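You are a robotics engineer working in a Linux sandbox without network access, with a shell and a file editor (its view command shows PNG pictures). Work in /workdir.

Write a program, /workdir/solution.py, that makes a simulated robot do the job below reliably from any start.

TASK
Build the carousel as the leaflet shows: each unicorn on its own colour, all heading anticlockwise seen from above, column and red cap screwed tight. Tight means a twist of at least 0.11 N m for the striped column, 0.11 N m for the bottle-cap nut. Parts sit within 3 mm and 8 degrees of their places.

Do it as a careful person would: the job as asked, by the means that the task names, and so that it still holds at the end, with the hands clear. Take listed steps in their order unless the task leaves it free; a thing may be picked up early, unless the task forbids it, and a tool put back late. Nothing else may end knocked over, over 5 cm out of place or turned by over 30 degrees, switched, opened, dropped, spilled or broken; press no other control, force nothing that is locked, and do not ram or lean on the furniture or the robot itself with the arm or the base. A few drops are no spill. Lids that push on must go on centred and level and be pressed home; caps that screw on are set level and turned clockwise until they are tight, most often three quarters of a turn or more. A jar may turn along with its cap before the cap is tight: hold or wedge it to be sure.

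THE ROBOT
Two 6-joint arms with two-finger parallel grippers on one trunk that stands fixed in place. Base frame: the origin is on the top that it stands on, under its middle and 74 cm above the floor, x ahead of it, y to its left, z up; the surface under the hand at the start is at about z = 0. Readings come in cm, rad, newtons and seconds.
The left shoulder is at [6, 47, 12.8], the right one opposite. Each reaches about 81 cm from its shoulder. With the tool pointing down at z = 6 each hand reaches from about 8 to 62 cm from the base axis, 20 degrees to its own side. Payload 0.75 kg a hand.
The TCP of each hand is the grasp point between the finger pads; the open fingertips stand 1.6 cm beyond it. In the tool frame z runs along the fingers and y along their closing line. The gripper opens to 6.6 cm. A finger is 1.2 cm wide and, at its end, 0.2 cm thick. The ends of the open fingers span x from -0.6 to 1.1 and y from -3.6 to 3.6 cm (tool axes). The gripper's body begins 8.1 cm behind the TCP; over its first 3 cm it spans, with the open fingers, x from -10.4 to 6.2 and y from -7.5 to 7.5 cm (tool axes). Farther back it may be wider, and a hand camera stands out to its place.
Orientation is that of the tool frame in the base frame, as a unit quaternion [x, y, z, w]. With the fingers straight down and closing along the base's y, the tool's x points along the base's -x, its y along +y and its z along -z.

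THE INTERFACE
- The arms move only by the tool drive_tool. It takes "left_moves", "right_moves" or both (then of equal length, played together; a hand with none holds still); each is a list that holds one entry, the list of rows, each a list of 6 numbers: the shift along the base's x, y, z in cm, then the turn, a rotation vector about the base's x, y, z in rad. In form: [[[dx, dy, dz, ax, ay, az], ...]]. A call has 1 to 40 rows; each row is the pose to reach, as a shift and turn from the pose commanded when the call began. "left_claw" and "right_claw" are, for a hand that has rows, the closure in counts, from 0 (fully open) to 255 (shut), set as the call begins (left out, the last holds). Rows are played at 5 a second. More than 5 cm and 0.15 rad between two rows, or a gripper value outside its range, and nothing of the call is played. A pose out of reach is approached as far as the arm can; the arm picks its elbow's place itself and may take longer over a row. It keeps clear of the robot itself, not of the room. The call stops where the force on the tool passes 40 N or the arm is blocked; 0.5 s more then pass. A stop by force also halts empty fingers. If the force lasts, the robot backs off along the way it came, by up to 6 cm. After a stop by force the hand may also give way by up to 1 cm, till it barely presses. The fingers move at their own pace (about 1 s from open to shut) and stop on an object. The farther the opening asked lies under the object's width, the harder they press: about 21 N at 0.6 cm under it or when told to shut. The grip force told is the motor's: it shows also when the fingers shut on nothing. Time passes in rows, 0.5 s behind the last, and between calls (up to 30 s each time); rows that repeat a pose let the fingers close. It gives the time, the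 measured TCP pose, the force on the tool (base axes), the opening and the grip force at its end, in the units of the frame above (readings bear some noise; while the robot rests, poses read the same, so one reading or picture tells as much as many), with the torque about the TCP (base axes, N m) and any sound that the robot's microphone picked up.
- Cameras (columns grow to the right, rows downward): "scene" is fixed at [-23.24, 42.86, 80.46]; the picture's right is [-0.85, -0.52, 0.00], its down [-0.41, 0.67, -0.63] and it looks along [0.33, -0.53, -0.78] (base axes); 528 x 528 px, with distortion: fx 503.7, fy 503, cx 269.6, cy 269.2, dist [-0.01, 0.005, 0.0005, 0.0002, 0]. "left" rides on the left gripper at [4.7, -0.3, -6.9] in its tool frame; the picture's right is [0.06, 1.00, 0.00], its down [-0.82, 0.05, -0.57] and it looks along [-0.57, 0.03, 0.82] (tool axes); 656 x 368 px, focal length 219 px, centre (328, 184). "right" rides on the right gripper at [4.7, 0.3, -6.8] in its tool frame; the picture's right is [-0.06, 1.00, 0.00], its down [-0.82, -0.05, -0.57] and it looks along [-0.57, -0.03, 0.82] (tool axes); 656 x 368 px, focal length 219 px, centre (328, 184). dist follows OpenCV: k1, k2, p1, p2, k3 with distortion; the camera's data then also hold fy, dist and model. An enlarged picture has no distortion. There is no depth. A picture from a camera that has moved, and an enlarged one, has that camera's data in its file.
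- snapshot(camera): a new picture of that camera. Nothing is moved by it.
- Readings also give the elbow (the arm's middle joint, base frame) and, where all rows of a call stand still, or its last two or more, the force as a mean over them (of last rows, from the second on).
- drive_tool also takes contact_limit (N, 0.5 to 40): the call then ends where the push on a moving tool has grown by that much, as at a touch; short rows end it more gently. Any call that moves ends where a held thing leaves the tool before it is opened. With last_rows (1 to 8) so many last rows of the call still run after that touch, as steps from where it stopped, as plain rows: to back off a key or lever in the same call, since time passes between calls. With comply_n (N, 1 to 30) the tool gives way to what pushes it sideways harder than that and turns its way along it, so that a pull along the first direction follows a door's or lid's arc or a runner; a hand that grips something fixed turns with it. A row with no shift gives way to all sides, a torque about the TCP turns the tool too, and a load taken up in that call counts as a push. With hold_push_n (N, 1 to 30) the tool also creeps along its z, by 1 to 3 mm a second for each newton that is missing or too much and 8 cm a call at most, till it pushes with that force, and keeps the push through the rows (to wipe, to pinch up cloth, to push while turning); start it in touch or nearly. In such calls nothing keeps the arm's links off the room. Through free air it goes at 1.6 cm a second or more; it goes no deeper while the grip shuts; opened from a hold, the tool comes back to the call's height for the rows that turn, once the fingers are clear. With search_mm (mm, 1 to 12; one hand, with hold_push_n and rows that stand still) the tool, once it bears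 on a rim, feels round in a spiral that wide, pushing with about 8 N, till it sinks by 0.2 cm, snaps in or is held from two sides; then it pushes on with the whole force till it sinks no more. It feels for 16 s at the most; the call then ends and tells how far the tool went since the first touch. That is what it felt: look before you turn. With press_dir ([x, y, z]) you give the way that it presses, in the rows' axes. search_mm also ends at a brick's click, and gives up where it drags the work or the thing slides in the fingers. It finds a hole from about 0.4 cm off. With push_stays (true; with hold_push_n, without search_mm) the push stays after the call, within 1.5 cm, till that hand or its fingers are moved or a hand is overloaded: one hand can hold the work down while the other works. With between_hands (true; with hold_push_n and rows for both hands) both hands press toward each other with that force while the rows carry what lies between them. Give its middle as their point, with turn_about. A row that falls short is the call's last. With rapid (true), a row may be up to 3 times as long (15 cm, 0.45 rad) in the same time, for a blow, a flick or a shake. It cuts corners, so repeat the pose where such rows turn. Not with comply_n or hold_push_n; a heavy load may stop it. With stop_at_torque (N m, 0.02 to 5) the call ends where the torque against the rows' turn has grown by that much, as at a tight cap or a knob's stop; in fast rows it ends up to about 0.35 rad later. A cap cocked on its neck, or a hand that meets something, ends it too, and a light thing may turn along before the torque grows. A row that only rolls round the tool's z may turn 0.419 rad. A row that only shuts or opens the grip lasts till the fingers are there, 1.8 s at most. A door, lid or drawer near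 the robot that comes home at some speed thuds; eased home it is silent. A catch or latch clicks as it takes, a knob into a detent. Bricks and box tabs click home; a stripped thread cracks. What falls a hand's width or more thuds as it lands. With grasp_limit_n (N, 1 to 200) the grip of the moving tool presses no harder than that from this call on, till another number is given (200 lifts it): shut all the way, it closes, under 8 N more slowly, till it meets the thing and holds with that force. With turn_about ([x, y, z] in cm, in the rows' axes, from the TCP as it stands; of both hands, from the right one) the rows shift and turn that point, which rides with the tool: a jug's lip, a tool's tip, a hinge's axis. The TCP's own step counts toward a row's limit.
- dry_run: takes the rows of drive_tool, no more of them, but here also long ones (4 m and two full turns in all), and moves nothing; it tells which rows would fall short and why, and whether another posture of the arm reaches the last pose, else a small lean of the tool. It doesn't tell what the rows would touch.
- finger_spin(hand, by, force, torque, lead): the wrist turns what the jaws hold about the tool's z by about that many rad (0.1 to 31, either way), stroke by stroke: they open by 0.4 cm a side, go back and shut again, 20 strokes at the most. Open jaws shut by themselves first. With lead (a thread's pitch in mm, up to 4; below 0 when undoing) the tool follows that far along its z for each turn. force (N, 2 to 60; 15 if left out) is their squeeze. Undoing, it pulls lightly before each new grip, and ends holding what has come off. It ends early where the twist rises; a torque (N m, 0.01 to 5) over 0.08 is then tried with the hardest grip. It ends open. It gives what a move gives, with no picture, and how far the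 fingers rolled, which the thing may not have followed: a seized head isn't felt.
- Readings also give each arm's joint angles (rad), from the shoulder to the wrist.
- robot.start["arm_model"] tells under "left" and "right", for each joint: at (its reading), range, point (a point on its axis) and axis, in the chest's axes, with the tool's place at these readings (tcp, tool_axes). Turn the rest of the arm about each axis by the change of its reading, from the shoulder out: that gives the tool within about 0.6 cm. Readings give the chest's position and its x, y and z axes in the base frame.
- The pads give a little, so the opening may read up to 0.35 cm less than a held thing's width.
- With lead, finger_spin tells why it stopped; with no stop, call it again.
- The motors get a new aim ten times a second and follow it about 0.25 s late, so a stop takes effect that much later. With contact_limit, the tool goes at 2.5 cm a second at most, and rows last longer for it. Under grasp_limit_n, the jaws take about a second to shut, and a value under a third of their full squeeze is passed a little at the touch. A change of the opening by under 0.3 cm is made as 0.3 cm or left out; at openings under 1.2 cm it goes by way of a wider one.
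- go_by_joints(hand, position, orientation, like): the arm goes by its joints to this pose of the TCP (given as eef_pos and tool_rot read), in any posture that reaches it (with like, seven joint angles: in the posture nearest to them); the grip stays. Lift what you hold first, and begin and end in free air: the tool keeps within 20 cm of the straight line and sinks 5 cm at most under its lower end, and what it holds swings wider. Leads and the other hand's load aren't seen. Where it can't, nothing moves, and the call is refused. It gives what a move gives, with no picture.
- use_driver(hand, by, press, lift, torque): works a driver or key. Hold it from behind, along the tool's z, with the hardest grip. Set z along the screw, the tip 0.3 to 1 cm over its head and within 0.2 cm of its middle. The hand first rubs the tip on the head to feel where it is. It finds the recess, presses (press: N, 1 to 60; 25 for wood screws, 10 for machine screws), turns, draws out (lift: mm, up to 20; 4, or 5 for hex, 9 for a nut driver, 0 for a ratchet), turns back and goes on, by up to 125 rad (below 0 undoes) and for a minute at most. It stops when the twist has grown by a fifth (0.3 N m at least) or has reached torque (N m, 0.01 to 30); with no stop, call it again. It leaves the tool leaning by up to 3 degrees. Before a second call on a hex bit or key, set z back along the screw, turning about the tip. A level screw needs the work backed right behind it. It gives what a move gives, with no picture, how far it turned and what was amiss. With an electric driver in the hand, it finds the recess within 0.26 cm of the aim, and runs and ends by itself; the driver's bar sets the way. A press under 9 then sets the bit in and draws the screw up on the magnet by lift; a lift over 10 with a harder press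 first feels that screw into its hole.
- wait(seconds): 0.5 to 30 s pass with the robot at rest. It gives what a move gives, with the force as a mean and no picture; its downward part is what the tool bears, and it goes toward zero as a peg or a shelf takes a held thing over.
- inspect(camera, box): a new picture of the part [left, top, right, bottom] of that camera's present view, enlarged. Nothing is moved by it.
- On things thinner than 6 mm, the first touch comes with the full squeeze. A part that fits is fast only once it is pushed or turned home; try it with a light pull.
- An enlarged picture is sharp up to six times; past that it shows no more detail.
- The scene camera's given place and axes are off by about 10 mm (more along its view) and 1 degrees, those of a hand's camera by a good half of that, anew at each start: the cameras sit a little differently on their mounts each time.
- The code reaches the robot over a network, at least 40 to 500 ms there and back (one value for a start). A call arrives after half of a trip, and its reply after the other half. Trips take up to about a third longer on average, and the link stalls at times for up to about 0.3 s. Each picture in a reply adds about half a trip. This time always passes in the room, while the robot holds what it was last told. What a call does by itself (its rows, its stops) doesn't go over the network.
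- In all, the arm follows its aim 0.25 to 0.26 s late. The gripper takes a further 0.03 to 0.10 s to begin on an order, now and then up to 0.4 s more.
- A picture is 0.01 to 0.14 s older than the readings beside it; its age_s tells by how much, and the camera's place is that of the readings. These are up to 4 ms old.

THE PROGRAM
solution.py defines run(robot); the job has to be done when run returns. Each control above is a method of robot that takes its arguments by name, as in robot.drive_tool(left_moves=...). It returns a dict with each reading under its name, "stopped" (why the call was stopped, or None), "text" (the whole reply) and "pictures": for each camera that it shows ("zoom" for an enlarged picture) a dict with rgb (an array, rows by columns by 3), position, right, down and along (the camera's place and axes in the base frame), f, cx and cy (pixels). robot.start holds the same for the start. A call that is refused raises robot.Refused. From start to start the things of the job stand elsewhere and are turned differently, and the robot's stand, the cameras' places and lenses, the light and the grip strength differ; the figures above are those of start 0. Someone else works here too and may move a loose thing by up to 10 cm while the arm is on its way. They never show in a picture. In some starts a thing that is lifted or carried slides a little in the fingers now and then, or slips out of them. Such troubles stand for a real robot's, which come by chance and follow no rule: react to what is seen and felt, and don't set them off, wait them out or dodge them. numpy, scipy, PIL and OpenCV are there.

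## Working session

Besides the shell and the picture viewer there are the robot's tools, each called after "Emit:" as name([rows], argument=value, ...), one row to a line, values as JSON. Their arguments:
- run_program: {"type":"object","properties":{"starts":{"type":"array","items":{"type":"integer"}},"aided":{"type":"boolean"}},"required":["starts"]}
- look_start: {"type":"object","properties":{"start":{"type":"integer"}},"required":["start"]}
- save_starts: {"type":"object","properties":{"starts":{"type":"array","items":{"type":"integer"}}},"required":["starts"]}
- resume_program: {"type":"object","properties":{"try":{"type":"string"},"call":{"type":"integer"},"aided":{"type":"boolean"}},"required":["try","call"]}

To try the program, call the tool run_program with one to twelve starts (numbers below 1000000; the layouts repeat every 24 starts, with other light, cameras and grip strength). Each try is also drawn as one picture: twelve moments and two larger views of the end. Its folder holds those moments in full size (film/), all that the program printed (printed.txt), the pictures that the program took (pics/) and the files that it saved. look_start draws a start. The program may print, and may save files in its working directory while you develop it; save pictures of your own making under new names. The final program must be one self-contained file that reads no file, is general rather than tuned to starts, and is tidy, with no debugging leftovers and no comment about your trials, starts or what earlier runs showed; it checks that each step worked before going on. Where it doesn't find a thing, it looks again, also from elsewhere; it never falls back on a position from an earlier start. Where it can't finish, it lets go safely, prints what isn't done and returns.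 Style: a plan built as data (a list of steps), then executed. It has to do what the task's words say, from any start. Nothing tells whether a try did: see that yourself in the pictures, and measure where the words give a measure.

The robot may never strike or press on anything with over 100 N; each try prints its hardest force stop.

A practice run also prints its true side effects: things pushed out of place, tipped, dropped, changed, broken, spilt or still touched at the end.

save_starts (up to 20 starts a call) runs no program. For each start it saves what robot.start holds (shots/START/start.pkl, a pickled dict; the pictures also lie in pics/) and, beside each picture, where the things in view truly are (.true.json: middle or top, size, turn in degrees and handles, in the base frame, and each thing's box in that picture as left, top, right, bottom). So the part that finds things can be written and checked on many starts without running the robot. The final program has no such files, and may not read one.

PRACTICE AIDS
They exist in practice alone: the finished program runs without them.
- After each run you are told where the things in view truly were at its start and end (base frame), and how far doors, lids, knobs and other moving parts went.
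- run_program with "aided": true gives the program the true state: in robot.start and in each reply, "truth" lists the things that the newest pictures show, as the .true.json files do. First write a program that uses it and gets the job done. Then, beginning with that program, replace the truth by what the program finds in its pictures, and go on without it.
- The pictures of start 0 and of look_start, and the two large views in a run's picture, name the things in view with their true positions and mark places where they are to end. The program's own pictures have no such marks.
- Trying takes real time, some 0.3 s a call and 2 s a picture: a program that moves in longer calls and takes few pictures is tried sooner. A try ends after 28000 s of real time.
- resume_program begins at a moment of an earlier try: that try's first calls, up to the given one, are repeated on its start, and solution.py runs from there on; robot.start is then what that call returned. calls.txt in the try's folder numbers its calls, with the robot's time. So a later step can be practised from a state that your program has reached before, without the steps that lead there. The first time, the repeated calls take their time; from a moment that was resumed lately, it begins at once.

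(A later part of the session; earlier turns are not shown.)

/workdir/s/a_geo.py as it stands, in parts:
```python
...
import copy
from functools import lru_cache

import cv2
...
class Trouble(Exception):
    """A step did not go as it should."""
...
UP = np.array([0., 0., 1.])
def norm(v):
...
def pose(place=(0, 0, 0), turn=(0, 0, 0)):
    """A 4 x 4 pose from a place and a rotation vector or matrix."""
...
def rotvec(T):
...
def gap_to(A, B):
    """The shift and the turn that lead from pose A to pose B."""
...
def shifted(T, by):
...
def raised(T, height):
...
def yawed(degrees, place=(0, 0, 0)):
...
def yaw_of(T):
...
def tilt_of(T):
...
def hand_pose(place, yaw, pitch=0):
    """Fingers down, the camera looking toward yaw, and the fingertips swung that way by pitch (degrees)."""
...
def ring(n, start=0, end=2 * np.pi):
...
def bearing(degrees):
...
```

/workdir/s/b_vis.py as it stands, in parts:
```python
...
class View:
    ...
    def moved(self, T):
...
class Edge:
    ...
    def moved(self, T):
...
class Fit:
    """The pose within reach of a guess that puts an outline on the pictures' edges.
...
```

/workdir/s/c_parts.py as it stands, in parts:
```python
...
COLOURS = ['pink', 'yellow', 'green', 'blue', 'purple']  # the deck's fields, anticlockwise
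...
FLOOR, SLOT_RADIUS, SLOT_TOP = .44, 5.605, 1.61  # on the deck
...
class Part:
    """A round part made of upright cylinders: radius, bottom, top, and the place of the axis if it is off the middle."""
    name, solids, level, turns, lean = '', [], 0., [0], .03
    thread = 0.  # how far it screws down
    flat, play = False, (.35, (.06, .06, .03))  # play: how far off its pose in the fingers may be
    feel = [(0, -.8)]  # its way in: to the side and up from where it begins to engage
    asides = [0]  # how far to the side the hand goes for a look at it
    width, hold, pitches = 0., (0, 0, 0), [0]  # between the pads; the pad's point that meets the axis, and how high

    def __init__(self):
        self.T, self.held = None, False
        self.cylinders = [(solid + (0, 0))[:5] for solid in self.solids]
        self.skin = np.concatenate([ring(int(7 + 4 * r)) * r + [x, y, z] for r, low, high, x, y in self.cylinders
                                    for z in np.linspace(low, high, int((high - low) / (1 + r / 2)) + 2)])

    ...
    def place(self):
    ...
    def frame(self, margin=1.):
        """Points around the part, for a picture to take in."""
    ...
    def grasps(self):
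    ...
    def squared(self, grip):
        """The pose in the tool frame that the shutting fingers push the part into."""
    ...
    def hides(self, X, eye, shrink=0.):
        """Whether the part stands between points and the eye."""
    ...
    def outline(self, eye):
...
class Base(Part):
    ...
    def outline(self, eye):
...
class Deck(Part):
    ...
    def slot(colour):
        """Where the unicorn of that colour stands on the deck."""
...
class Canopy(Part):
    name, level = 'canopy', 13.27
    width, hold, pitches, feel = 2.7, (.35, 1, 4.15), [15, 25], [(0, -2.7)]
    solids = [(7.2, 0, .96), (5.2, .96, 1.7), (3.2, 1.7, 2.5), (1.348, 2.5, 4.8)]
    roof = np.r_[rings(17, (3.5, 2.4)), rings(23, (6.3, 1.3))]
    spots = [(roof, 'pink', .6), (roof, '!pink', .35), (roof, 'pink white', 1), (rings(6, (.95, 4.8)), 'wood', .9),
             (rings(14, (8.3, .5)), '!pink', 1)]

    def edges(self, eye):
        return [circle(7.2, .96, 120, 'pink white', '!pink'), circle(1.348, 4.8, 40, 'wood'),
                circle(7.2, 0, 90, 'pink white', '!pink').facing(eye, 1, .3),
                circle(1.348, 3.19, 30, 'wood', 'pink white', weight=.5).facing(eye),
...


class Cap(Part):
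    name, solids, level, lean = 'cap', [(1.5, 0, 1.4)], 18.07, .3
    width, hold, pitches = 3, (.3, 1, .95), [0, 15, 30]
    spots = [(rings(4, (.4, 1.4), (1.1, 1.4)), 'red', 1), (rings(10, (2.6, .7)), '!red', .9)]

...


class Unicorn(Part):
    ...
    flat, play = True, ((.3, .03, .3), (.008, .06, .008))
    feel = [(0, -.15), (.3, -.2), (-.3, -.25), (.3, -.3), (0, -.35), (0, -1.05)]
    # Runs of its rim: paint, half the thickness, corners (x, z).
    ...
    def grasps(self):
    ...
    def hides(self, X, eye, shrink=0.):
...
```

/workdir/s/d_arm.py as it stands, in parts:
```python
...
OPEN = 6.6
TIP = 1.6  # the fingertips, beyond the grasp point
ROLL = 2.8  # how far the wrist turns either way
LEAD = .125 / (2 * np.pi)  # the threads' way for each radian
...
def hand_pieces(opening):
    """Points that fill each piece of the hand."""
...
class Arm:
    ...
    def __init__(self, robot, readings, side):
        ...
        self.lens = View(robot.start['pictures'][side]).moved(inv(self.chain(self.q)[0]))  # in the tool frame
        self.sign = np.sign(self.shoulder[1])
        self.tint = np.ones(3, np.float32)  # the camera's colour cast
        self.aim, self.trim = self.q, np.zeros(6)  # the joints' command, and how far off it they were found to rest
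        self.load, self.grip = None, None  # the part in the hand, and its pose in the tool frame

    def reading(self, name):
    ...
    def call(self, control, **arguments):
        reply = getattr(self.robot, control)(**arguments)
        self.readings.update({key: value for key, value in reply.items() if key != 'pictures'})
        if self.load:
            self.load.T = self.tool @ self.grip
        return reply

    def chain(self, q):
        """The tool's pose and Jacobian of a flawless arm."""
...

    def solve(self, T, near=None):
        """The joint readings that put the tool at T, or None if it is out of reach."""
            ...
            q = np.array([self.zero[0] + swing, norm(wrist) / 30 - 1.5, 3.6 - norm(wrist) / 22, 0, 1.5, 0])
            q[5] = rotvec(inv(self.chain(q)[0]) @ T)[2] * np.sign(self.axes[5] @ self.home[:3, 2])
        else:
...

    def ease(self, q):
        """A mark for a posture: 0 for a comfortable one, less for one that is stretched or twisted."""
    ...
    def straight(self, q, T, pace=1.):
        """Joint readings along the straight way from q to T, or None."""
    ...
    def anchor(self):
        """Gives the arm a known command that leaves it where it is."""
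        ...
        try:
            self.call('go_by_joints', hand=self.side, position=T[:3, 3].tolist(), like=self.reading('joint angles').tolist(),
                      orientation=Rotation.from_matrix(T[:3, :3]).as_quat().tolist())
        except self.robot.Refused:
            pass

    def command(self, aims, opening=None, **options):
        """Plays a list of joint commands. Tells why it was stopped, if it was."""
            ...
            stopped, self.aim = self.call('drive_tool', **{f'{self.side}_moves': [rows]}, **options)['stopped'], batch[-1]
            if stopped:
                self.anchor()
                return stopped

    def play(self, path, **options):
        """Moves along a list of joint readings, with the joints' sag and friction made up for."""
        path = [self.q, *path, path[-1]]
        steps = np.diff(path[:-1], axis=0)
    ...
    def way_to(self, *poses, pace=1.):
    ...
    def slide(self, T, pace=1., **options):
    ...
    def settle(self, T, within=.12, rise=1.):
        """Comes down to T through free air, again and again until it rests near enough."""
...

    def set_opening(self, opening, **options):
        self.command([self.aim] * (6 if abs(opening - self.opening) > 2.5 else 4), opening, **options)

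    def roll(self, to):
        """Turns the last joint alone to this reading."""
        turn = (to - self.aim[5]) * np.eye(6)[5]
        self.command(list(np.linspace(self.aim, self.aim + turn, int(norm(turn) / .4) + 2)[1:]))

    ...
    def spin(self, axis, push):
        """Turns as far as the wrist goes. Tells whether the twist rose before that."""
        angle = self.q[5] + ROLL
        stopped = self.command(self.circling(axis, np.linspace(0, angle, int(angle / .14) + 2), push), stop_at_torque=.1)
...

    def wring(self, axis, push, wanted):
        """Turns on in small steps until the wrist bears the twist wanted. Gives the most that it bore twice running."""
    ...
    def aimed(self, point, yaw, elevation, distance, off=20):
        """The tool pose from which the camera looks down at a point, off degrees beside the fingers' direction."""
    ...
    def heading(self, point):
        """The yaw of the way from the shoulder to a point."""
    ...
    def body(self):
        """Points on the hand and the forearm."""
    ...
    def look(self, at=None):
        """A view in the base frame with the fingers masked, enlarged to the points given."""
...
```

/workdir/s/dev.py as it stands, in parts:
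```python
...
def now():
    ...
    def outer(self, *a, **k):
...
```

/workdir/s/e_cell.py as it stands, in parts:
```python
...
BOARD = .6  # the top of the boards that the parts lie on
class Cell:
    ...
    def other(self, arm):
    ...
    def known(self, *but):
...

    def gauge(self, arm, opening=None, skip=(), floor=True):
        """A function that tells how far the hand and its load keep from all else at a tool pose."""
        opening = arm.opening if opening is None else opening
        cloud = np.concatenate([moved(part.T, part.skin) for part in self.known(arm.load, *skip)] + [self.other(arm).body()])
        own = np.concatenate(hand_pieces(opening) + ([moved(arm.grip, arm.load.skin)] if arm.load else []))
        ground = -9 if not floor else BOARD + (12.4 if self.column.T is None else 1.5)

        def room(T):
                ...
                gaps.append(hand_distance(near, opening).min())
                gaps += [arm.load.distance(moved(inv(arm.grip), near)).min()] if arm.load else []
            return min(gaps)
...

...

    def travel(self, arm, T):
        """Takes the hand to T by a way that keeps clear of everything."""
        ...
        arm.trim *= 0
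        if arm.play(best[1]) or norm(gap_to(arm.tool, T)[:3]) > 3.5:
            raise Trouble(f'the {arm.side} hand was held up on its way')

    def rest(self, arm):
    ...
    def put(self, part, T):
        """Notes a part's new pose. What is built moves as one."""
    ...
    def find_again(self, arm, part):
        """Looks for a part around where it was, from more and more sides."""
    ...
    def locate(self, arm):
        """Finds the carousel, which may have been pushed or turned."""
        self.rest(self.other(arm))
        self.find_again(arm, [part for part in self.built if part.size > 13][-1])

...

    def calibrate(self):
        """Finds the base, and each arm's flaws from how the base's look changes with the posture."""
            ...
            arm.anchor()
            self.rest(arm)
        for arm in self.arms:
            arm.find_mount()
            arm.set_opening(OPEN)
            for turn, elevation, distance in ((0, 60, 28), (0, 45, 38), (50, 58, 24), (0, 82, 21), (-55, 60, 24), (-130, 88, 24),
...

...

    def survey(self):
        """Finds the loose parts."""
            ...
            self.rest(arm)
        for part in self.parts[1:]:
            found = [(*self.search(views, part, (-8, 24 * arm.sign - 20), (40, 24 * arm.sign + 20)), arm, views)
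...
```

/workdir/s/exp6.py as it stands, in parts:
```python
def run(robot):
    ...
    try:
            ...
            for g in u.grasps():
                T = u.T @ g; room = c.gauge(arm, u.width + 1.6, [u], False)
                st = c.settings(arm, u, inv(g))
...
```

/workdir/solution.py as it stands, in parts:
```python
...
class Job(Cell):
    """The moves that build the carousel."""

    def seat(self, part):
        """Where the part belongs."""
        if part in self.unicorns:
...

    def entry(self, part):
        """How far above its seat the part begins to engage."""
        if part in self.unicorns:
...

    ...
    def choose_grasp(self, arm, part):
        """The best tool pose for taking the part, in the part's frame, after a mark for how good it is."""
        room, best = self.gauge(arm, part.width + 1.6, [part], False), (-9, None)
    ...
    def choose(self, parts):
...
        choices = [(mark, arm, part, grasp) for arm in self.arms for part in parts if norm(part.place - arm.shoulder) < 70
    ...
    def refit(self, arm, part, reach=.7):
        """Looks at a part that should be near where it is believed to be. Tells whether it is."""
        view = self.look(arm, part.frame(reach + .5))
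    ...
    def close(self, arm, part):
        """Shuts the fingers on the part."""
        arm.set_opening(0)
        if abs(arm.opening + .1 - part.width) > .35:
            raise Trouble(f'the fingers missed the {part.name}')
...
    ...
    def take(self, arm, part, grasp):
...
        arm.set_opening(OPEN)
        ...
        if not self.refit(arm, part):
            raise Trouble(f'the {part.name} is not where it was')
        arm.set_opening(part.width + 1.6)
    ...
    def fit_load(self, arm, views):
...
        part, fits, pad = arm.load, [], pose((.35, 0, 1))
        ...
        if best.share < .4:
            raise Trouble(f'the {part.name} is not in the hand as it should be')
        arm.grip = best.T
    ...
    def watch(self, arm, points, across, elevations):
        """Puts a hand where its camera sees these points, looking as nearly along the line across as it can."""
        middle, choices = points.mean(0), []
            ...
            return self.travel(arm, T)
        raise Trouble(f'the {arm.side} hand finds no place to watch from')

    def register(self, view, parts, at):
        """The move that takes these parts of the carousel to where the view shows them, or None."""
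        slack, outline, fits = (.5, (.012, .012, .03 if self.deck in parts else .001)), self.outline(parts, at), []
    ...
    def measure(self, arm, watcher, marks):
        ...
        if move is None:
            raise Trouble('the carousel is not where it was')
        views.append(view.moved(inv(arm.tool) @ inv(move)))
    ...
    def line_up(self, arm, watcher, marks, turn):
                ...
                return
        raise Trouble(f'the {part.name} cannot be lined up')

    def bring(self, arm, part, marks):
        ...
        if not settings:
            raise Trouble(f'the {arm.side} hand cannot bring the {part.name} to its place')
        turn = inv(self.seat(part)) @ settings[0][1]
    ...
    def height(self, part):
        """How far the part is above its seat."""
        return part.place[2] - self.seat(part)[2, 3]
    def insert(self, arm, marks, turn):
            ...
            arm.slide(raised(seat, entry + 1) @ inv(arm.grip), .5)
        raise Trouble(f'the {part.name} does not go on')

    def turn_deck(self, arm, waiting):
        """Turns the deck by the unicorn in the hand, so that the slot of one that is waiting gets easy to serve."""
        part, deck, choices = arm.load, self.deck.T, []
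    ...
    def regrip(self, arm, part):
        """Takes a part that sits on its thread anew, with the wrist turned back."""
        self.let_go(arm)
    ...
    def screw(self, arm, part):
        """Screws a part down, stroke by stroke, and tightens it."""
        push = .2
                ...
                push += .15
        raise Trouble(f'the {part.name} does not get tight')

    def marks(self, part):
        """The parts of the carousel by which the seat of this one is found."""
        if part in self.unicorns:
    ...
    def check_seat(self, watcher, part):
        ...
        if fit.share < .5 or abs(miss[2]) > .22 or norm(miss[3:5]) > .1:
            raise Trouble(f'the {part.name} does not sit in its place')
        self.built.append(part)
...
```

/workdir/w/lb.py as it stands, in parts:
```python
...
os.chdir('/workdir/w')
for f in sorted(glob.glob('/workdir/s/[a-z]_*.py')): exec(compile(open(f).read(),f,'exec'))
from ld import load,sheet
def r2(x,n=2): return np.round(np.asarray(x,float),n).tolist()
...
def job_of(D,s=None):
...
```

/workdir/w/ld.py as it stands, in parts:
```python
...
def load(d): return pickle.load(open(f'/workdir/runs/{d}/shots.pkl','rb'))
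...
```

Emit:
resume_program(try="041_start5", call=435, aided=true)

```text
start 5: the program ran to its end; ended at 1179 s after 51 calls; force stops 0; side effects: uc cap is still touched; picture: runs/042_start5/film.png
truly, at the start (base frame, cm): carousel base middle [20.3, -2.3, 3.8], turned -42.0 degrees; wooden spacer middle [17.1, 22.8, 1.3], turned -81.0 degrees; carousel deck middle [4.9, -23.8, 1.6], turned 95.0 degrees; pink carousel unicorn middle [7.9, 24.0, 4.2], turned -90.0 degrees; yellow carousel unicorn middle [1.9, 24.0, 4.2], turned -90.0 degrees; green carousel unicorn middle [13.9, 24.0, 4.2], turned -90.0 degrees; blue carousel unicorn middle [7.9, 15.0, 4.2], turned -90.0 degrees; purple carousel unicorn middle [13.9, 15.0, 4.2], turned -90.0 degrees; striped canopy middle [22.2, -27.0, 3.0], turned 89.0 degrees; striped column middle [22.0, 15.0, 6.8], turned 90.0 degrees; bottle-cap nut middle [19.3, 27.7, 1.3], turned 121.0 degrees; carousel leaflet middle [45.5, -6.5, 13.3], turned -96.0 degrees; rider board middle [12.5, 19.5, 1.1], turned -90.0 degrees; canopy board middle [13.4, -26.9, 0.3], turned -91.0 degrees
truly, at the end (base frame, cm): carousel base middle [20.4, -2.5, 3.8], turned -43.0 degrees; carousel deck middle [20.3, -2.6, 5.4], turned -63.0 degrees; pink carousel unicorn middle [15.3, -5.0, 8.3], turned -63.0 degrees; green carousel unicorn middle [26.1, -3.4, 8.3], turned 81.0 degrees; blue carousel unicorn middle [22.8, 2.4, 8.3], turned 152.0 degrees; purple carousel unicorn middle [16.4, 1.4, 8.3], turned -132.0 degrees; striped canopy middle [20.3, -2.5, 15.6], turned -178.0 degrees; bottle-cap nut middle [20.3, -2.5, 19.2], turned 96.0 degrees; rider board middle [12.3, 19.5, 1.1], turned -90.0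 degrees; carousel leaflet middle [45.5, -6.5, 13.3], turned -96.0 degrees; canopy board middle [13.4, -26.9, 0.3], turned -91.0 degrees
0.2, 0.0]]
1131 register 1x[#9 sh 0.78 sup 87 d [-0.04, -0.24, -0.18] [-0.1, -0.6, -0.0]]
1131 measure 1x[#8,9 sh 0.68 sup 62 d [0.02, 0.03, -0.05] [0.7, 0.6, -0.2]] off [-0.0, 0.05, 0.43] [-0.7, 1.1, -120.2]
-0.2 0.42857464185673777 0.8299999999999983 F [-1.9, 10.1, -9.2] M [-0.35, -0.3, -0.01] open 2.93 ([20.4, -2.5, 19.2], 96.0, 0) ([20.3, -2.5, 15.6], -178.0, 0) ([20.4, -2.5, 12.7], -6.0, 0)
read 0.43337814994415425
1135 register 5x[#10 sh 0.62 sup 50 d [0.56, 0.02, 0.33] [-0.1, -0.2, -0.0]]
1135 register 5x[#11 sh 0.72 sup 85 d [0.02, -0.23, -0.16] [0.1, -0.4, -0.0]]
1135 measure 1x[#10,11 sh 0.78 sup 72 d [-0.03, -0.02, 0.04] [-1.2, -1.1, 0.3]] off [0.05, -0.03, 0.43] [1.8, -0.8, -120.1]
-0.5 0.4250805579746171 0.8299999999999983 F [3.5, -9.1, 5.8] M [0.17, 0.12, -0.04] open 2.93 ([20.4, -2.5, 19.2], 96.0, 1) ([20.3, -2.5, 15.6], -178.0, 0) ([20.4, -2.5, 12.7], -6.0, 0)
read 0.4318871863769189
1139 register 5x[#12 sh 0.64 sup 53 d [-0.6, -0.02, -0.3] [0.1, -0.0, 0.0]]
1139 register 1x[#13 sh 0.74 sup 81 d [0.0, -0.26, -0.21] [-0.1, -0.5, -0.0]]
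1139 measure 1x[#12,13 sh 0.89 sup 83 d [0.05, 0.02, -0.05] [-0.4, 0.3, 0.1]] off [0.02, 0.0, 0.42] [0.8, 0.1, -119.9]
-0.9 0.42156913057612044 0.8299999999999983 F [3.8, -14.4, 10.9] M [0.41, -0.12, 0.02] open 2.93 ([20.4, -2.5, 19.1], 96.0, 1) ([20.3, -2.5, 15.6], -178.0, 0) ([20.4, -2.5, 12.7], -6.0, 0)
== cap on: call 469 t 1139
released ([20.4, -2.5, 19.1], 96.0, 0)
== cap released: call 472 t 1145
1159 refit cap True 1x[#15 sh 0.95 sup 58 d [-0.11, 0.25, 0.38] [-2.3, 0.0, -0.0]]
1168 settle n2 [-0.04, 0.11, -0.01] [0.2, 0.2, 0.1]
1168 refit cap True 1x[#16 sh 0.97 sup 64 d [0.03, -0.01, -0.07] [-0.2, 0.5, -0.0]]
1177 settle n3 [-0.01, 0.02, -0.12] [0.2, -0.2, -0.1]
1179 take cap grip [0.27, 0.0, 1.89] [0.01, 0.0, -1.0] F [-0.4, 1.8, 0.4] M [0.16, -0.19, -0.01] open 2.93
== cap taken: call 486 t 1179
Traceback (most recent call last):
  File "solution.py", line 1671, in run
    seated = arm.spin(part.place * [1, 1, 0], .2)
  File "solution.py", line 1561, in outer
    r = inner(self, *a, **k)
  File "solution.py", line 893, in spin
    stopped = self.command(self.circling(axis, np.linspace(0, angle, int(angle / .14) + 2), push), stop_at_torque=.1)
                           ~~~~~~~~~~~~~^^^^^^^^^^^^^^^^^^^^^^^^^^^^^^^^^^^^^^^^^^^^^^^^^^^^^^^^^
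  File "solution.py", line 881, in circling
    raise Trouble(f'the {self.side} hand cannot turn that far')
<run_path>.Trouble: the right hand cannot turn that far
```

```bash
cut -c1-240 /workdir/runs/042_start5/printed.txt | head -30
```

```text
3.529866320773279 left [0.22, -0.13, -0.97]
1084 refit cap True 1x[#0 sh 0.88 sup 59 d [0.05, 0.19, 0.44] [-0.9, -6.0, -0.1]]
1091 settle n1 [-0.02, -0.1, 0.1] [-0.1, -0.0, 0.1]
1091 refit cap True 1x[#1 sh 0.83 sup 61 d [0.02, 0.03, -0.06] [-1.4, -2.1, 0.0]]
1094 settle n1 [0.08, -0.06, 0.04] [-0.2, 0.0, 0.3]
1096 take cap grip [0.67, 0.0, 1.93] [-0.26, -0.0, -0.96] F [1.0, -3.1, 3.5] M [0.34, 0.22, 0.12] open 2.93
1099 check_load 1x[#2 sh 0.98 sup 43 d [-0.07, -0.02, 0.1] [-0.3, -0.8, 0.1]] part [18.73, 27.97, 3.14] yaw -0.1 tilt [0.1, -0.4] true ([19.1, 27.7, 3.6], 121.0, 0)
== cap lifted: call 447 t 1102
1107 check_load 1x[#3 sh 0.91 sup 40 d [0.01, -0.0, -0.0] [-0.8, -0.1, 0.2]] part [20.36, -2.07, 19.78] yaw -25.8 tilt [-0.9, -1.1] true ([20.7, -2.6, 20.4], 96.0, 0)
1109 settle n1 [0.03, -0.14, -0.44] [0.3, -0.1, 0.2]
1113 watch [13.3, -8.5, 25.9] [0.59, 0.54, -0.6]
== cap brought: call 451 t 1113
1113 register 5x[#4 sh 0.69 sup 68 d [-0.27, -0.19, 0.21] [-0.1, 0.0, -0.0]]
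1113 register 5x[#5 sh 0.70 sup 106 d [-0.01, -0.19, -0.12] [-0.2, -0.3, -0.0]]
1113 measure 1x[#4,5 sh 0.78 sup 72 d [-0.1, 0.02, 0.14] [-0.2, -1.4, 0.1]] off [0.38, 0.01, 1.05] [0.9, -1.1, -119.8]
1122 settle n3 [0.01, -0.02, -0.01] [0.2, 0.0, -0.1]
1122 register 1x[#6 sh 0.77 sup 73 d [-0.02, 0.02, 0.01] [0.0, 0.0, 0.0]]
1122 register 5x[#7 sh 0.70 sup 105 d [0.04, -0.21, -0.16] [-0.3, -0.3, -0.0]]
1122 measure 1x[#6,7 sh 0.77 sup 71 d [-0.0, -0.04, -0.0] [0.2, 0.1, -0.1]] off [-0.0, -0.06, 1.42] [-0.1, 0.5, -120.1]
1129 settle n2 [-0.03, -0.06, -0.02] [-0.1, 0.1, 0.4]
== cap hover: call 460 t 1129
read 0.400749405825799
1131 register 5x[#8 sh 0.63 sup 51 d [-0.59, -0.04, -0.33] [0.1, 0.2, 0.0]]
1131 register 1x[#9 sh 0.78 sup 87 d [-0.04, -0.24, -0.18] [-0.1, -0.6, -0.0]]
1131 measure 1x[#8,9 sh 0.68 sup 62 d [0.02, 0.03, -0.05] [0.7, 0.6, -0.2]] off [-0.0, 0.05, 0.43] [-0.7, 1.1, -120.2]
-0.2 0.42857464185673777 0.8299999999999983 F [-1.9, 10.1, -9.2] M [-0.35, -0.3, -0.01] open 2.93 ([20.4, -2.5, 19.2], 96.0, 0) ([20.3, -2.5, 15.6], -178.0, 0) ([20.4, -2.5, 12.7], -6.0, 0)
read 0.43337814994415425
1135 register 5x[#10 sh 0.62 sup 50 d [0.56, 0.02, 0.33] [-0.1, -0.2, -0.0]]
1135 register 5x[#11 sh 0.72 sup 85 d [0.02, -0.23, -0.16] [0.1, -0.4, -0.0]]
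1135 measure 1x[#10,11 sh 0.78 sup 72 d [-0.03, -0.02, 0.04] [-1.2, -1.1, 0.3]] off [0.05, -0.03, 0.43] [1.8, -0.8, -120.1]
```

```bash
cd /workdir/w; cat > g4.py <<'E'
exec(open('/workdir/w/lb.py').read())
D=load('042_start5'); s=D['shots'][-1]; print(s['side'],r2(s['q']))
c=job_of(D,s); a=c.arms[1]; a.flaws=s['flaws']; print(a.limits, r2(a.axes), r2(c.arms[0].axes))
start=s['tool']; axis=c.cap.place*[1,1,0]; q=s['q']
for turn in np.arange(0,5.6,.5):
    q=a.solve(pose(axis - turn * LEAD * UP, -turn * UP) @ pose(-axis) @ start,q); print(turn,None if q is None else r2(q))
    if q is None: break
E
python3 g4.py
```

```text
right [1.3, 0.45, 0.95, -0.09, 1.77, 2.8]
[[-3.05433  3.05433]
 [-1.81514  1.22173]
 [ 0.03491  3.10669]
 [-1.9      1.9    ]
 [ 0.3      2.19911]
 [-3.05433  3.05433]] [[0.0, 0.0, 1.0], [-0.79, 0.62, 0.0], [-0.79, 0.62, 0.0], [0.6, 0.76, 0.23], [-0.79, 0.62, -0.0], [-0.01, -0.01, -1.0]] [[0.0, 0.0, -1.0], [0.76, 0.65, 0.0], [0.76, 0.65, 0.0], [-0.65, 0.75, -0.14], [0.76, 0.65, -0.0], [0.01, -0.01, 1.0]]
0.0 [1.3, 0.45, 0.95, -0.09, 1.77, 2.8]
0.5 None
```

```bash
cd /workdir/runs; for d in 0[01]* 02[0-5]*; do [ -f $d/calls.txt ] && echo $d $(stat -c %y $d/printed.txt | cut -c12-19) $(tail -1 $d/calls.txt | cut -d' ' -f1,2); done | column -c 200; nproc; uptime
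```

```text
2
 20:12:29 up 10:36,  0 users,  load average: 0.12, 0.03, 0.01bash: column: command not found
```

```bash
cd /workdir/runs; for d in 0[01]* 02[0-5]*; do [ -f $d/calls.txt ] && echo -n "$d $(stat -c %y $d/printed.txt | cut -c12-19) $(tail -1 $d/calls.txt | cut -d' ' -f1,2) | "; done
```

```text
004_start1 09:43:09 10 0.9 | 005_start1 09:45:07 14 16.0 | 006_start1 09:51:39 90 79.5 | 007_start1 09:58:24 82 78.2 | 007_start4 09:59:08 81 95.8 | 008_start1 10:25:16 99 121.4 | 008_start13 10:25:26 99 123.6 | 009_start1 10:31:11 62 84.0 | 010_start1 10:39:38 95 131.1 | 011_start0 10:53:03 62 125.5 | 011_start10 10:53:16 70 121.6 | 011_start13 10:52:14 64 100.7 | 011_start2 10:52:30 66 107.7 | 011_start23 10:53:02 64 122.3 | 011_start3 10:52:09 62 102.0 | 011_start5 10:53:30 68 142.0 | 011_start7 10:52:33 64 102.7 | 012_start13 11:20:15 137 284.5 | 012_start5 11:12:49 76 164.6 | 013_start13 11:49:07 154 296.5 | 013_start5 11:54:06 160 378.9 | 014_start5 12:33:02 171 515.6 | 015_start5 12:56:45 204 485.4 | 016_start5 13:11:57 205 479.9 | 017_start5 13:17:48 177 431.0 | 018_start5 13:27:54 217 535.0 | 019_start5 13:40:09 241 552.9 | 020_start13 13:46:23 216 264.5 | 020_start2 13:46:23 216 265.2 | 020_start5 13:46:23 216 348.2 | 021_start5 14:23:46 195 313.8 | 022_start5 14:24:57 1 1.1 | 023_start13 14:28:03 49 54.8 | 024_start5 14:37:56 30 95.8 | 025_start13 14:54:53 156 317.6 | 025_start5 14:58:26 164 412.7 | 
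```

```bash
cd /workdir/s; python3 - <<'E'
s=open('d_arm.py').read()
s=s.replace("""        self.sign = np.sign(self.shoulder[1])
""","""        self.sign = np.sign(self.shoulder[1])
        self.clockwise = np.sign(self.axes[5] @ self.home[:3, 2])  # the sense of the last joint
""")
s=s.replace("rotvec(inv(self.chain(q)[0]) @ T)[2] * np.sign(self.axes[5] @ self.home[:3, 2])","rotvec(inv(self.chain(q)[0]) @ T)[2] * self.clockwise")
s=s.replace('''    def roll(self, to):
        """Turns the last joint alone to this reading."""
        turn = (to - self.aim[5]) * np.eye(6)[5]''','''    def wind_back(self):
        """Turns the last joint alone anticlockwise, as far as it goes."""
        turn = (-self.clockwise * ROLL - self.aim[5]) * np.eye(6)[5]''')
s=s.replace("angle = self.q[5] + ROLL","angle = max(ROLL - self.clockwise * self.q[5], .1)")
s=s.replace('''    def solve(self, T, near=None):''','''    def holds(self, part):
        return max(.35 * part.width, part.width - .45) < self.opening < part.width + .25

    def solve(self, T, near=None):''')
s=s.replace("""            if stopped:
                self.anchor()
                return stopped
""","""            if stopped:
                self.anchor()
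            if self.load and not self.holds(self.load):
                raise Trouble(f'the {self.load.name} slipped out of the {self.side} hand')
            if stopped:
                return stopped
""")
s=s.replace("""        self.command([self.aim] * (6 if abs(opening - self.opening) > 2.5 else 4), opening, **options)""",
"""        if abs(opening - self.opening) > .1:
            self.command([self.aim] * (5 if abs(opening - self.opening) > 2.5 else 3), opening)""").replace("def set_opening(self, opening, **options):","def set_opening(self, opening):")
open('d_arm.py','w').write(s)

s=open('e_cell.py').read()
s=s.replace("    def travel(self, arm, T):","    def travel(self, arm, T, **options):")
s=s.replace("if arm.play(best[1]) or","if arm.play(best[1], **options) or")
s=s.replace("""        self.rest(self.other(arm))
        self.find_again(arm, [part""","""        self.find_again(arm, [part""")
open('e_cell.py','w').write(s)
E
cat > f_job.py <<'E'


# ---------------------------------------------------------------- taking and placing

TIGHT = .11  # N m


class Job(Cell):
    """The moves that build the carousel."""

    def __init__(self, robot):
        super().__init__(robot)
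        self.part, self.origin = None, None  # what is being worked on, and where it was taken from

    def seat(self, part):
        """Where the part belongs."""
        if part in self.unicorns:
            return self.deck.T @ self.deck.slot(part.colour)
        return self.base.T @ pose(part.level * UP)

    def entry(self, part):
        """How far above its seat the part begins to engage."""
        if part in self.unicorns:
            return SLOT_TOP - .4
        return (7.6 if part.level < 7.6 else self.column.level + 12.4) - part.level

    def height(self, part):
        """How far the part is above its seat."""
        return part.place[2] - self.seat(part)[2, 3]

    def marks(self, part):
        """The parts of the carousel by which the seat of this one is found."""
        if part in self.unicorns:
            return [self.deck]
        return {self.column: [self.base, self.deck], self.canopy: [self.deck, self.column],
                self.cap: [self.canopy, self.column]}.get(part, [self.base])

    # ------------------------------------------------------------ choosing

    def settings(self, arm, part, grip):
        """The part's poses at its seat that the hand can serve with this grip, best first, each after its mark."""
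        room, seat, choices = self.gauge(arm, part.width + 1.2, [part], False, False), self.seat(part), []
        for T in [seat] if part.flat else [seat @ yawed(yaw) for yaw in range(0, 360, 15)]:
            tool = T @ inv(grip)
            q = arm.solve(raised(tool, self.entry(part) + 1.5))
            if q is not None and arm.solve(tool, q) is not None and room(tool) > .2:
                choices.append((arm.ease(q) + min(room(tool), 2), T))
        return sorted(choices, key=lambda choice: -choice[0])

    def choose_grasp(self, arm, part):
        """The best tool pose for taking the part, in the part's frame, after a mark for how good it is."""
        room, best, setting = self.gauge(arm, part.width + 1.6, [part], False, False), (-9, None), {}
        for grasp in part.grasps():
            T = part.T @ grasp
            gap = min(room(T), room(raised(T, 3)))
            q = arm.solve(T) if gap > .15 else None
            if q is not None and arm.solve(raised(T, 7), q) is not None:
                kind = tuple(np.round((grasp[:3, :3] if part.flat else grasp[2, :3]).ravel(), 2))
                if kind not in setting:
                    setting[kind] = max([mark for mark, _ in self.settings(arm, part, inv(grasp))], default=-20)
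                mark = 2 * min(gap, 1.5) + arm.ease(q) + setting[kind] - (180 - tilt_of(T)) / 60
                best = max(best, (mark, grasp), key=lambda choice: choice[0])
        return best

    def choose(self, parts):
        """The mark, hand, part and grasp with which one of these parts is best brought to its seat."""
        choices = [(mark - norm(part.place - arm.shoulder) / 60, arm, part, grasp) for arm in self.arms for part in parts
                   if norm(part.place - arm.shoulder) < 70 for mark, grasp in [self.choose_grasp(arm, part)] if mark > -9]
        return max(choices, key=lambda choice: choice[0], default=(-9, None, None, None))

    # ------------------------------------------------------------ seeing closely

    def refit(self, arm, part, reach=.7):
        """Looks at a part that should be near where it is believed to be."""
        view = self.look(arm, part.frame(reach + .5))
        starts = [shifted(part.T, reach * way) for way in (0 * UP, .6 * UP, -.6 * UP, *ring(4) * .8)]
        fit = best_fit([view], self.outline([part], part.T), starts, (.8 * reach, part.slack), reach, .7)
        if fit.share < .5 or fit.support < 12:
            raise Trouble(f'the {part.name} is not where it was')
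        part.T = fit.T

    def fit_load(self, arm, views):
        """Finds the load's pose in views that are given in the tool frame. It may have swung between the pads."""
        part, pad = arm.load, pose((.35, 0, 1))
        part.T, grip = arm.tool @ arm.grip, part.squared(arm.grip) if part.flat else arm.grip
        starts = [pad @ pose(turn=(0, angle, 0)) @ inv(pad) @ grip for angle in np.radians([0, -8, 8, -18, 18, -30, 30])]
        fit = best_fit(views, self.outline([part], part.T), starts, part.play, .6, .6)
        if fit.share < .4:
            raise Trouble(f'the {part.name} is not in the hand as it should be')
        arm.grip = fit.T
        part.T = arm.tool @ arm.grip

    def check_load(self, arm):
        """Sees with the hand's own camera how a round load sits in the fingers."""
        if not arm.load.flat:
            self.fit_load(arm, [self.look(arm, arm.load.frame(1)).moved(inv(arm.tool))])

    def watch(self, arm, points, across, elevations):
        """Puts a hand where its camera sees these points, looking as nearly along the line across as it can."""
        middle, choices = points.mean(0), []
        for yaw in arm.heading(middle) + np.arange(-105, 106, 15):
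            for elevation in elevations:
                for distance in (19, 23, 27):
                    poses = [arm.aimed(middle, yaw, elevation, distance, off) for off in (15, 30, 42)]
                    eye = moved(poses[0], arm.lens.T[:3, 3])
                    hidden = np.any([part.hides(moved(inv(part.T), points), moved(inv(part.T), eye), .12)
                                     for part in self.known()], axis=0).mean()
                    mark = min(abs(bearing(yaw) @ across), .9) - 3 * hidden - distance / 50 - abs(elevation - elevations[0]) / 100
                    choices += [(mark - k / 20, T) for k, T in enumerate(poses)]
        for T in self.free(arm, (T for _, T in sorted(choices, key=lambda choice: -choice[0])), 3):
            return self.travel(arm, T, opening=OPEN)
        raise Trouble(f'the {arm.side} hand finds no place to watch from')

    def register(self, view, parts, at):
        """The move that takes these parts of the carousel to where the view shows them, or None."""
        slack = (.5, (.012, .012, .03 if self.deck in parts else .001))
        starts = [shifted(at, view.T[:3, :3] @ way) for way in (0 * UP, *ring(4) * .7)]
        fit = best_fit([view], self.outline(parts, at), starts, slack, .7, .66)
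        return fit.T @ inv(at) if fit.share > .5 and fit.support > 20 else None

    def measure(self, arm):
        """Sees with both hands how the held part stands to its seat."""
        part, marks, views = arm.load, self.marks(arm.load), []
        at, scene = raised(self.seat(part), self.entry(part)), np.r_[marks[0].frame(.3), part.frame(.5)]
        if part not in (self.deck, self.canopy):
            view = self.look(arm, scene)
            move = self.register(view, marks, at)
            if move is not None:
                self.put(self.base, move @ self.base.T)
                at = move @ at
                views.append(view.moved(inv(arm.tool)))
        view = self.look(self.other(arm), scene)
        move = self.register(view, marks, at)
        if move is None:
            raise Trouble('the carousel is not where it was')
        self.fit_load(arm, views + [view.moved(inv(arm.tool) @ inv(move))])

    def check_seat(self, watcher, part, height=0.):
        """Sees that a part that was let go sits at its seat, or that much above it."""
        marks = self.marks(part)
        self.watch(watcher, moved(part.T, part.skin[::len(part.skin) // 12]), part.T[:3, 1], (25, 35, 15))
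        view = self.look(watcher, np.r_[marks[0].frame(.5), part.frame(.5)])
        move = self.register(view, marks, part.T)
        if move is None:
            raise Trouble('the carousel is not where it was')
        self.put(self.base, move @ self.base.T)
        seat = part.T = raised(self.seat(part), height) @ yawed(0 if part.flat else yaw_of(inv(self.base.T) @ part.T))
        slack = (.07, .07, .5), (.05, .05, part.slack[2] / 5)
        fit = best_fit([view], self.outline([part], seat), [raised(seat, z) for z in (0, .4, .9, 1.5)], slack, .4, .65)
        miss = gap_to(seat, fit.T)
        if fit.share < .45 or abs(miss[2]) > .22 or norm(miss[3:5]) > .12:
            part.T = fit.T
            if fit.share < .45 or not part.thread:
                self.built.remove(part)
            raise Trouble(f'the {part.name} does not sit in its place')

    # ------------------------------------------------------------ moves

    def close(self, arm, part):
        """Shuts the fingers on the part."""
        arm.set_opening(0)
        if not arm.holds(part):
            raise Trouble(f'the fingers missed the {part.name}')
        arm.load, arm.grip, part.held = part, part.squared(inv(arm.tool) @ part.T), True
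        part.T = arm.tool @ arm.grip

    def take(self, arm, part, grasp):
        """Brings the fingers round the part, looking at it on the way, and shuts them."""
        self.rest(self.other(arm))
        top = max(part.skin[:, 2].max() - grasp[2, 3] + TIP, 2.5)
        lookouts = [raised(part.T @ grasp @ pose((0, aside, 0)), top + more) for more in (2, 5, .5) for aside in part.asides]
        self.travel(arm, next(self.free(arm, lookouts, 1), lookouts[0]), opening=OPEN)
        self.refit(arm, part)
        arm.slide(raised(part.T @ grasp, top + .5), 1.5, opening=part.width + 1.6)
        arm.settle(raised(part.T @ grasp, 2), .25)
        self.refit(arm, part, .4)
        arm.settle(part.T @ grasp, .15)
        self.close(arm, part)

    def lift(self, arm):
        """Draws the load straight up out of whatever it stands in."""
        arm.play(arm.way_to(raised(arm.tool, 2), pace=.5) + arm.way_to(raised(arm.tool, 5), pace=1.2)[2:])
        self.check_load(arm)

    def let_go(self, arm):
        part, arm.load = arm.load, None
        part.held = False
        arm.set_opening(part.width + 1.6)

    def release(self, arm):
        """Lets go and draws the fingers clear of the part."""
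        above = moved(arm.load.T, arm.load.skin)[:, 2].max() - arm.tool[2, 3] + TIP
        self.let_go(arm)
        self.rise(arm, np.clip(above, 2.5, 3.5))

    def rise(self, arm, height):
        """Goes straight up, as far as the arm reaches."""
        paths = (arm.straight(arm.q, raised(arm.tool, share * height), 1.2) for share in (1, .6, .3))
        arm.play(next(filter(None, paths), [arm.q]))

    def bring(self, arm):
        """Carries the load over its seat, and the other hand to where it can watch. Gives the load's turn there."""
        part, watcher = arm.load, self.other(arm)
        self.rest(watcher)
        settings = self.settings(arm, part, arm.grip)
        if not settings:
            raise Trouble(f'the {arm.side} hand cannot bring the {part.name} to its place')
        turn, hover = inv(self.seat(part)) @ settings[0][1], raised(settings[0][1], self.entry(part) + 1.5)
        self.travel(arm, hover @ inv(arm.grip))
        self.check_load(arm)
        arm.settle(raised(hover, -.5) @ inv(arm.grip), .4)
        points = moved(hover, np.outer([-5.5, -5] if part in (self.deck, self.canopy) else [-1.6, -1, -.5, 0], UP))
        self.watch(watcher, points, arm.tool[:3, 1], (22, 14, 30))
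        return turn

    def line_up(self, arm, turn):
        """Brings the load close and straight above its seat."""
        part = arm.load
        for _ in range(5):
            self.measure(arm)
            goal = raised(self.seat(part) @ turn, self.entry(part) + .6)
            miss = gap_to(part.T, goal)
            arm.settle(goal @ inv(arm.grip), .13)
            if norm(miss[:2]) < .3 and norm(miss[3:5]) < .035 and abs(miss[2]) < .6:
                return
        raise Trouble(f'the {part.name} cannot be lined up')

    def insert(self, arm, turn):
        """Lowers the load onto its stud or into its slot. If it lands on the rim, it is lifted and lined up anew."""
        part = arm.load
        entry = self.entry(part)
        for _ in range(5):
            self.line_up(arm, turn)
            seat = self.seat(part) @ turn
            arm.play(arm.way_to(*(seat @ pose((0, y, entry + z)) @ inv(arm.grip) for y, z in part.feel), pace=.24))
            if self.height(part) < entry - part.bite:
                if not part.thread and not part.flat:
                    arm.slide(raised(seat, -.1) @ inv(arm.grip), .45)
                return
            arm.slide(raised(seat, entry + 1) @ inv(arm.grip), .5)
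        raise Trouble(f'the {part.name} does not go on')

    def turn_deck(self, arm, waiting):
        """Turns the deck by the unicorn in the hand, so that the slot of one that is waiting gets easy to serve."""
        self.rest(self.other(arm))
        part, deck, choices = arm.load, self.deck.T, []
        hold = raised(self.seat(part), .4) @ inv(arm.grip)
        room = self.gauge(arm, 2, [self.deck, *self.unicorns], False, False)
        for way in (-1, 1):
            q, path = arm.q, []
            for angle in range(0, 100, 5):
                move = deck @ yawed(way * angle) @ inv(deck)
                q = arm.solve(move @ hold, q)
                if q is None or room(move @ hold) < .4 or arm.solve(raised(move @ hold, 4), q) is None:
                    break
                path.append(q)
                if angle % 15 == 0:
                    self.put(self.deck, move @ deck)
                    part.T = self.seat(part)
                    choices.append((self.choose(waiting)[0] + arm.ease(q) / 3 - angle / 150, move, list(path)))
        self.put(self.deck, deck)
        _, move, path = max(choices, key=lambda choice: choice[0], default=(0, pose(), []))
        if len(path) > 1:
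            arm.play(path)
            self.put(self.deck, move @ deck)

    def regrip(self, arm, part):
        """Takes a part that sits on its thread anew, with the wrist turned back."""
        self.let_go(arm)
        arm.wind_back()
        self.refit(arm, part, .8)
        part.T = pose(moved(part.T, part.hold[2] * UP) - part.hold[2] * UP)
        arm.settle(part.T @ part.grasp(yaw_of(arm.tool @ hand_pose((0, 0, 0), 0))), .17)
        self.close(arm, part)
        T = part.T
        self.put(self.base, yawed(yaw_of(self.base.T), part.place * [1, 1, 0]))
        part.T = T

    def take_to_screw(self, part):
        """Takes a part that sits on its thread from straight above, with the hand that reaches best."""
        choices = [(arm.ease(q * [1, 1, 1, 1, 1, 0]) - arm.clockwise * q[5] / 10, arm, part.grasp(yaw)) for arm in self.arms
                   for yaw in range(0, 360, 10) for q in [arm.solve(raised(part.T @ part.grasp(yaw), 3))]
                   if q is not None and abs(q[5]) < ROLL]
        if not choices:
            raise Trouble(f'no hand can turn the {part.name}')
        _, arm, grasp = max(choices, key=lambda choice: choice[0])
        self.take(arm, part, grasp)
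        return arm

    def set_down(self, arm):
        """Puts the load back where it was taken from."""
        part = arm.load
        self.travel(arm, raised(self.origin, 3) @ inv(arm.grip))
        arm.settle(raised(self.origin, 2) @ inv(arm.grip))
        arm.slide(self.origin @ inv(arm.grip), .3)
        self.release(arm)
        part.T = self.origin

    # ------------------------------------------------------------ steps

    def holder(self):
        return next((arm for arm in self.arms if arm.load), None)

    def put_on(self, parts):
        """Takes the best placed of these parts to its seat, or goes on with that."""
        if self.part not in self.built:
            waiting, arm = [part for part in parts if part not in self.built], self.holder()
            if arm is None:
                _, arm, self.part, grasp = self.choose(waiting)
                if arm is None:
                    self.part = waiting[0]
                    raise Trouble(f'no hand can get at the {self.part.name}')
                self.take(arm, self.part, grasp)
                self.origin = self.part.T
                self.lift(arm)
            turn = self.bring(arm)
            self.insert(arm, turn)
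            if len(waiting) > 1:
                self.turn_deck(arm, [part for part in waiting if part is not self.part])
            self.built.append(self.part)
            if self.part is not self.column:
                self.release(arm)
                self.part.T = raised(self.seat(self.part) @ turn, self.part.thread)
                self.rest(arm)
            self.watcher = self.other(arm)
        if not self.holder():
            self.check_seat(self.watcher, self.part, self.part.thread)

    def screw(self, parts):
        """Screws a part down, stroke by stroke, and tightens it."""
        part = self.part = parts[0]
        if part not in self.built:
            self.put_on(parts)
        arm, push = self.holder() or self.take_to_screw(part), .2
        self.rest(self.other(arm))
        for _ in range(14):
            seated = arm.spin(part.place * [1, 1, 0], push)
            self.regrip(arm, part)
            if seated and arm.wring(part.place * [1, 1, 0], push + .15, TIGHT + .09) > TIGHT + .07:
                self.release(arm)
                self.rest(arm)
                part.T = self.seat(part)
                return self.check_seat(self.other(arm), part)
            push = min(push + .15 * seated, .5)
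        raise Trouble(f'the {part.name} does not get tight')

    def get_clear(self):
        """Frees both hands and takes them to rest. A part that is carried stays in the hand."""
        for arm in self.arms:
            arm.anchor()
            if arm.load and (arm.load in self.built or not arm.holds(arm.load)):
                self.let_go(arm)
            elif not arm.load and arm.opening < 3.2:
                arm.set_opening(arm.opening + 1.6)
            if self.gauge(arm)(arm.tool) < 2.5:
                self.rise(arm, 6)
        for arm in sorted(self.arms, key=lambda arm: arm.load is not None):
            self.rest(arm)

    def recover(self):
        """After a mishap: gets clear, and looks where the carousel and the part at hand are now."""
        self.get_clear()
        if self.part is not None:
            free = [arm for arm in self.arms if not arm.load]
            arm = min(free, key=lambda arm: norm(self.part.place - arm.shoulder))
            self.locate(arm)
            if self.part not in self.built and not self.holder():
                self.find_again(arm, self.part)

    def give_up(self):
        """Lets go of everything without a drop."""
        try:
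            self.get_clear()
            if self.holder():
                self.set_down(self.holder())
                self.get_clear()
        except Trouble as trouble:
            print(f'The hands could not be cleared: {trouble}.')
E
cat > g_plan.py <<'E'


# ---------------------------------------------------------------- the plan

UNICORNS = [f'{colour} unicorn' for colour in COLOURS]
ATTEMPTS = 5

# What is to be done, the step that does it, and the parts that it is about.
PLAN = [('finding the base', Job.calibrate, []),
        ('finding the parts', Job.survey, ['deck', 'canopy', 'column', *UNICORNS, 'cap', 'spacer']),
        ('spacer on the stud', Job.put_on, ['spacer']),
        ('deck on the spacer', Job.put_on, ['deck']),
        ('column on the stud', Job.put_on, ['column']),
        ('column screwed tight', Job.screw, ['column']),
        *[(f'{nth} unicorn on its colour', Job.put_on, UNICORNS) for nth in ('first', 'second', 'third', 'fourth', 'fifth')],
        ('canopy on the column', Job.put_on, ['canopy']),
        ('cap on the stud', Job.put_on, ['cap']),
        ('cap screwed tight', Job.screw, ['cap']),
        ('hands clear', Job.clear_up, [])]


def carry_out(job, step, names):
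    """Does one step, again after each mishap. Tells whether it worked."""
    job.part = None
    for attempt in range(ATTEMPTS):
        try:
            if attempt:
                job.recover()
            step(job, [part for part in job.parts if part.name in names])
            return True
        except Trouble as trouble:
            print(f'Trouble: {trouble}.')
    return False


def run(robot):
    job = Job(robot)
    for n, (_, step, names) in enumerate(PLAN):
        if not carry_out(job, step, names):
            job.give_up()
            print('Not done:', '; '.join(goal for goal, _, _ in PLAN[n:]))
            return
    print('The carousel is built.')
E
python3 - <<'E'
import re
p='/workdir/s/'
s=open(p+'f_job.py').read()
s=s.replace('''    def get_clear(self):''','''    def clear_up(self, _):
        for arm in self.arms:
            self.rest(arm)

    def get_clear(self):''')
s=s.replace("self.part, self.origin = None, None  # what is being worked on, and where it was taken from",
 "self.part, self.origin, self.watcher = None, None, None  # the part at hand, where it was taken from, who watches")
open(p+'f_job.py','w').write(s)
s=open(p+'e_cell.py').read()
s=s.replace('''    def gauge(self, arm, opening=None, skip=(), floor=True):
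        """A function that tells how far the hand and its load keep from all else at a tool pose."""
        opening = arm.opening if opening is None else opening
        cloud = np.concatenate([moved(part.T, part.skin) for part in self.known(arm.load, *skip)] + [self.other(arm).body()])
        own = np.concatenate(hand_pieces(opening) + ([moved(arm.grip, arm.load.skin)] if arm.load else []))
        ground = -9 if not floor else BOARD + (12.4 if self.column.T is None else 1.5)
''','''    def gauge(self, arm, opening=None, skip=(), moving=True):
        """A function that tells how far the hand keeps from all else at a tool pose.

        For a hand that is moving, its load, the table and the other arm count as well."""
        load, opening = arm.load if moving else None, opening or (arm.opening if arm.load else OPEN)
        cloud = [moved(part.T, part.skin) for part in self.known(load, *skip)] + [self.other(arm).body()] * moving
        cloud, own = np.concatenate(cloud), np.concatenate(hand_pieces(opening) + ([moved(arm.grip, load.skin)] if load else []))
        ground = BOARD + (12.4 if self.column.T is None else 1.5) if moving else -9
''')
s=s.replace("[arm.load.distance(moved(inv(arm.grip), near)).min()] if arm.load else []","[load.distance(moved(inv(arm.grip), near)).min()] if load else []")
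s=s.replace("def calibrate(self):","def calibrate(self, _):").replace("def survey(self):","def survey(self, parts):").replace("for part in self.parts[1:]:","for part in parts:")
s=s.replace("""            self.rest(arm)
        return sightings
""","""            self.rest(arm)
            if sum(seen[0] is arm for seen in sightings) < 4:
                raise Trouble(f'the {arm.side} camera does not make out the base')
""")
open(p+'e_cell.py','w').write(s)
s=open(p+'f_job.py').read()
s=s.replace(", False, False)",", False)")
open(p+'f_job.py','w').write(s)
s=open(p+'b_vis.py').read()
s+='''

def best_fit(views, outline, guesses, slack, reach, enough):
    """The fit from the first guess that is good enough, or else the best. A later guess has to be clearly better."""
    fits = []
    for guess in guesses:
        fits.append(Fit(views, outline, guess, slack, reach))
        if fits[-1].share > enough:
            break
    return max(fits, key=lambda fit: fit.merit * (1.15 if fit is fits[0] else 1))
'''
open(p+'b_vis.py','w').write(s)
s=open(p+'c_parts.py').read()
s=s.replace("""    feel = [(0, -.8)]  # its way in: to the side and up from where it begins to engage
""","""    feel, bite = [(0, -.8)], .35  # its way in (to the side, up) from where it begins to engage; how deep it must get
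""")
s=s.replace("""    width, hold, pitches, feel = 2.7, (.35, 1, 4.15), [15, 25], [(0, -2.7)]
""","""    width, hold, pitches, feel, bite = 2.7, (.35, 1, 4.15), [15, 25], [(0, -2.7)], 2.2
""")
s=s.replace("""    feel = [(0, -.15), (.3, -.2), (-.3, -.25), (.3, -.3), (0, -.35), (0, -1.05)]""","""    feel, bite = [(0, -.15), (.3, -.2), (-.3, -.25), (.3, -.3), (0, -.35), (0, -1.1)], .6""")
s=s.replace("""    width, hold, pitches = 3, (.3, 1, .95), [0, 15, 30]
""","""    width, hold, pitches, thread, bite = 3, (.3, 1, .95), [0, 15, 30], .4, .22
""")
open(p+'c_parts.py','w').write(s)
s=open(p+'d_arm.py').read()
s=s.replace("""        reply = getattr(self.robot, control)(**arguments)
""","""        try:
            reply = getattr(self.robot, control)(**arguments)
        except self.robot.Refused as refusal:
            raise Trouble(f'the {self.side} arm refused: {refusal}') from None
""")
s=s.replace("""        try:
            self.call('go_by_joints', hand=self.side, position=T[:3, 3].tolist(), like=self.reading('joint angles').tolist(),
                      orientation=Rotation.from_matrix(T[:3, :3]).as_quat().tolist())
        except self.robot.Refused:
            pass
""","""        with suppress(Trouble):
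            self.call('go_by_joints', hand=self.side, position=T[:3, 3].tolist(), like=self.reading('joint angles').tolist(),
                      orientation=Rotation.from_matrix(T[:3, :3]).as_quat().tolist())
""")
open(p+'d_arm.py','w').write(s)
s=open(p+'a_geo.py').read()
s=s.replace("from functools import lru_cache\n","from contextlib import suppress\n")
open(p+'a_geo.py','w').write(s)
E
grep -n "lru_cache\|cKDTree" [a-g]_*.py
```

```text
(no output)
```

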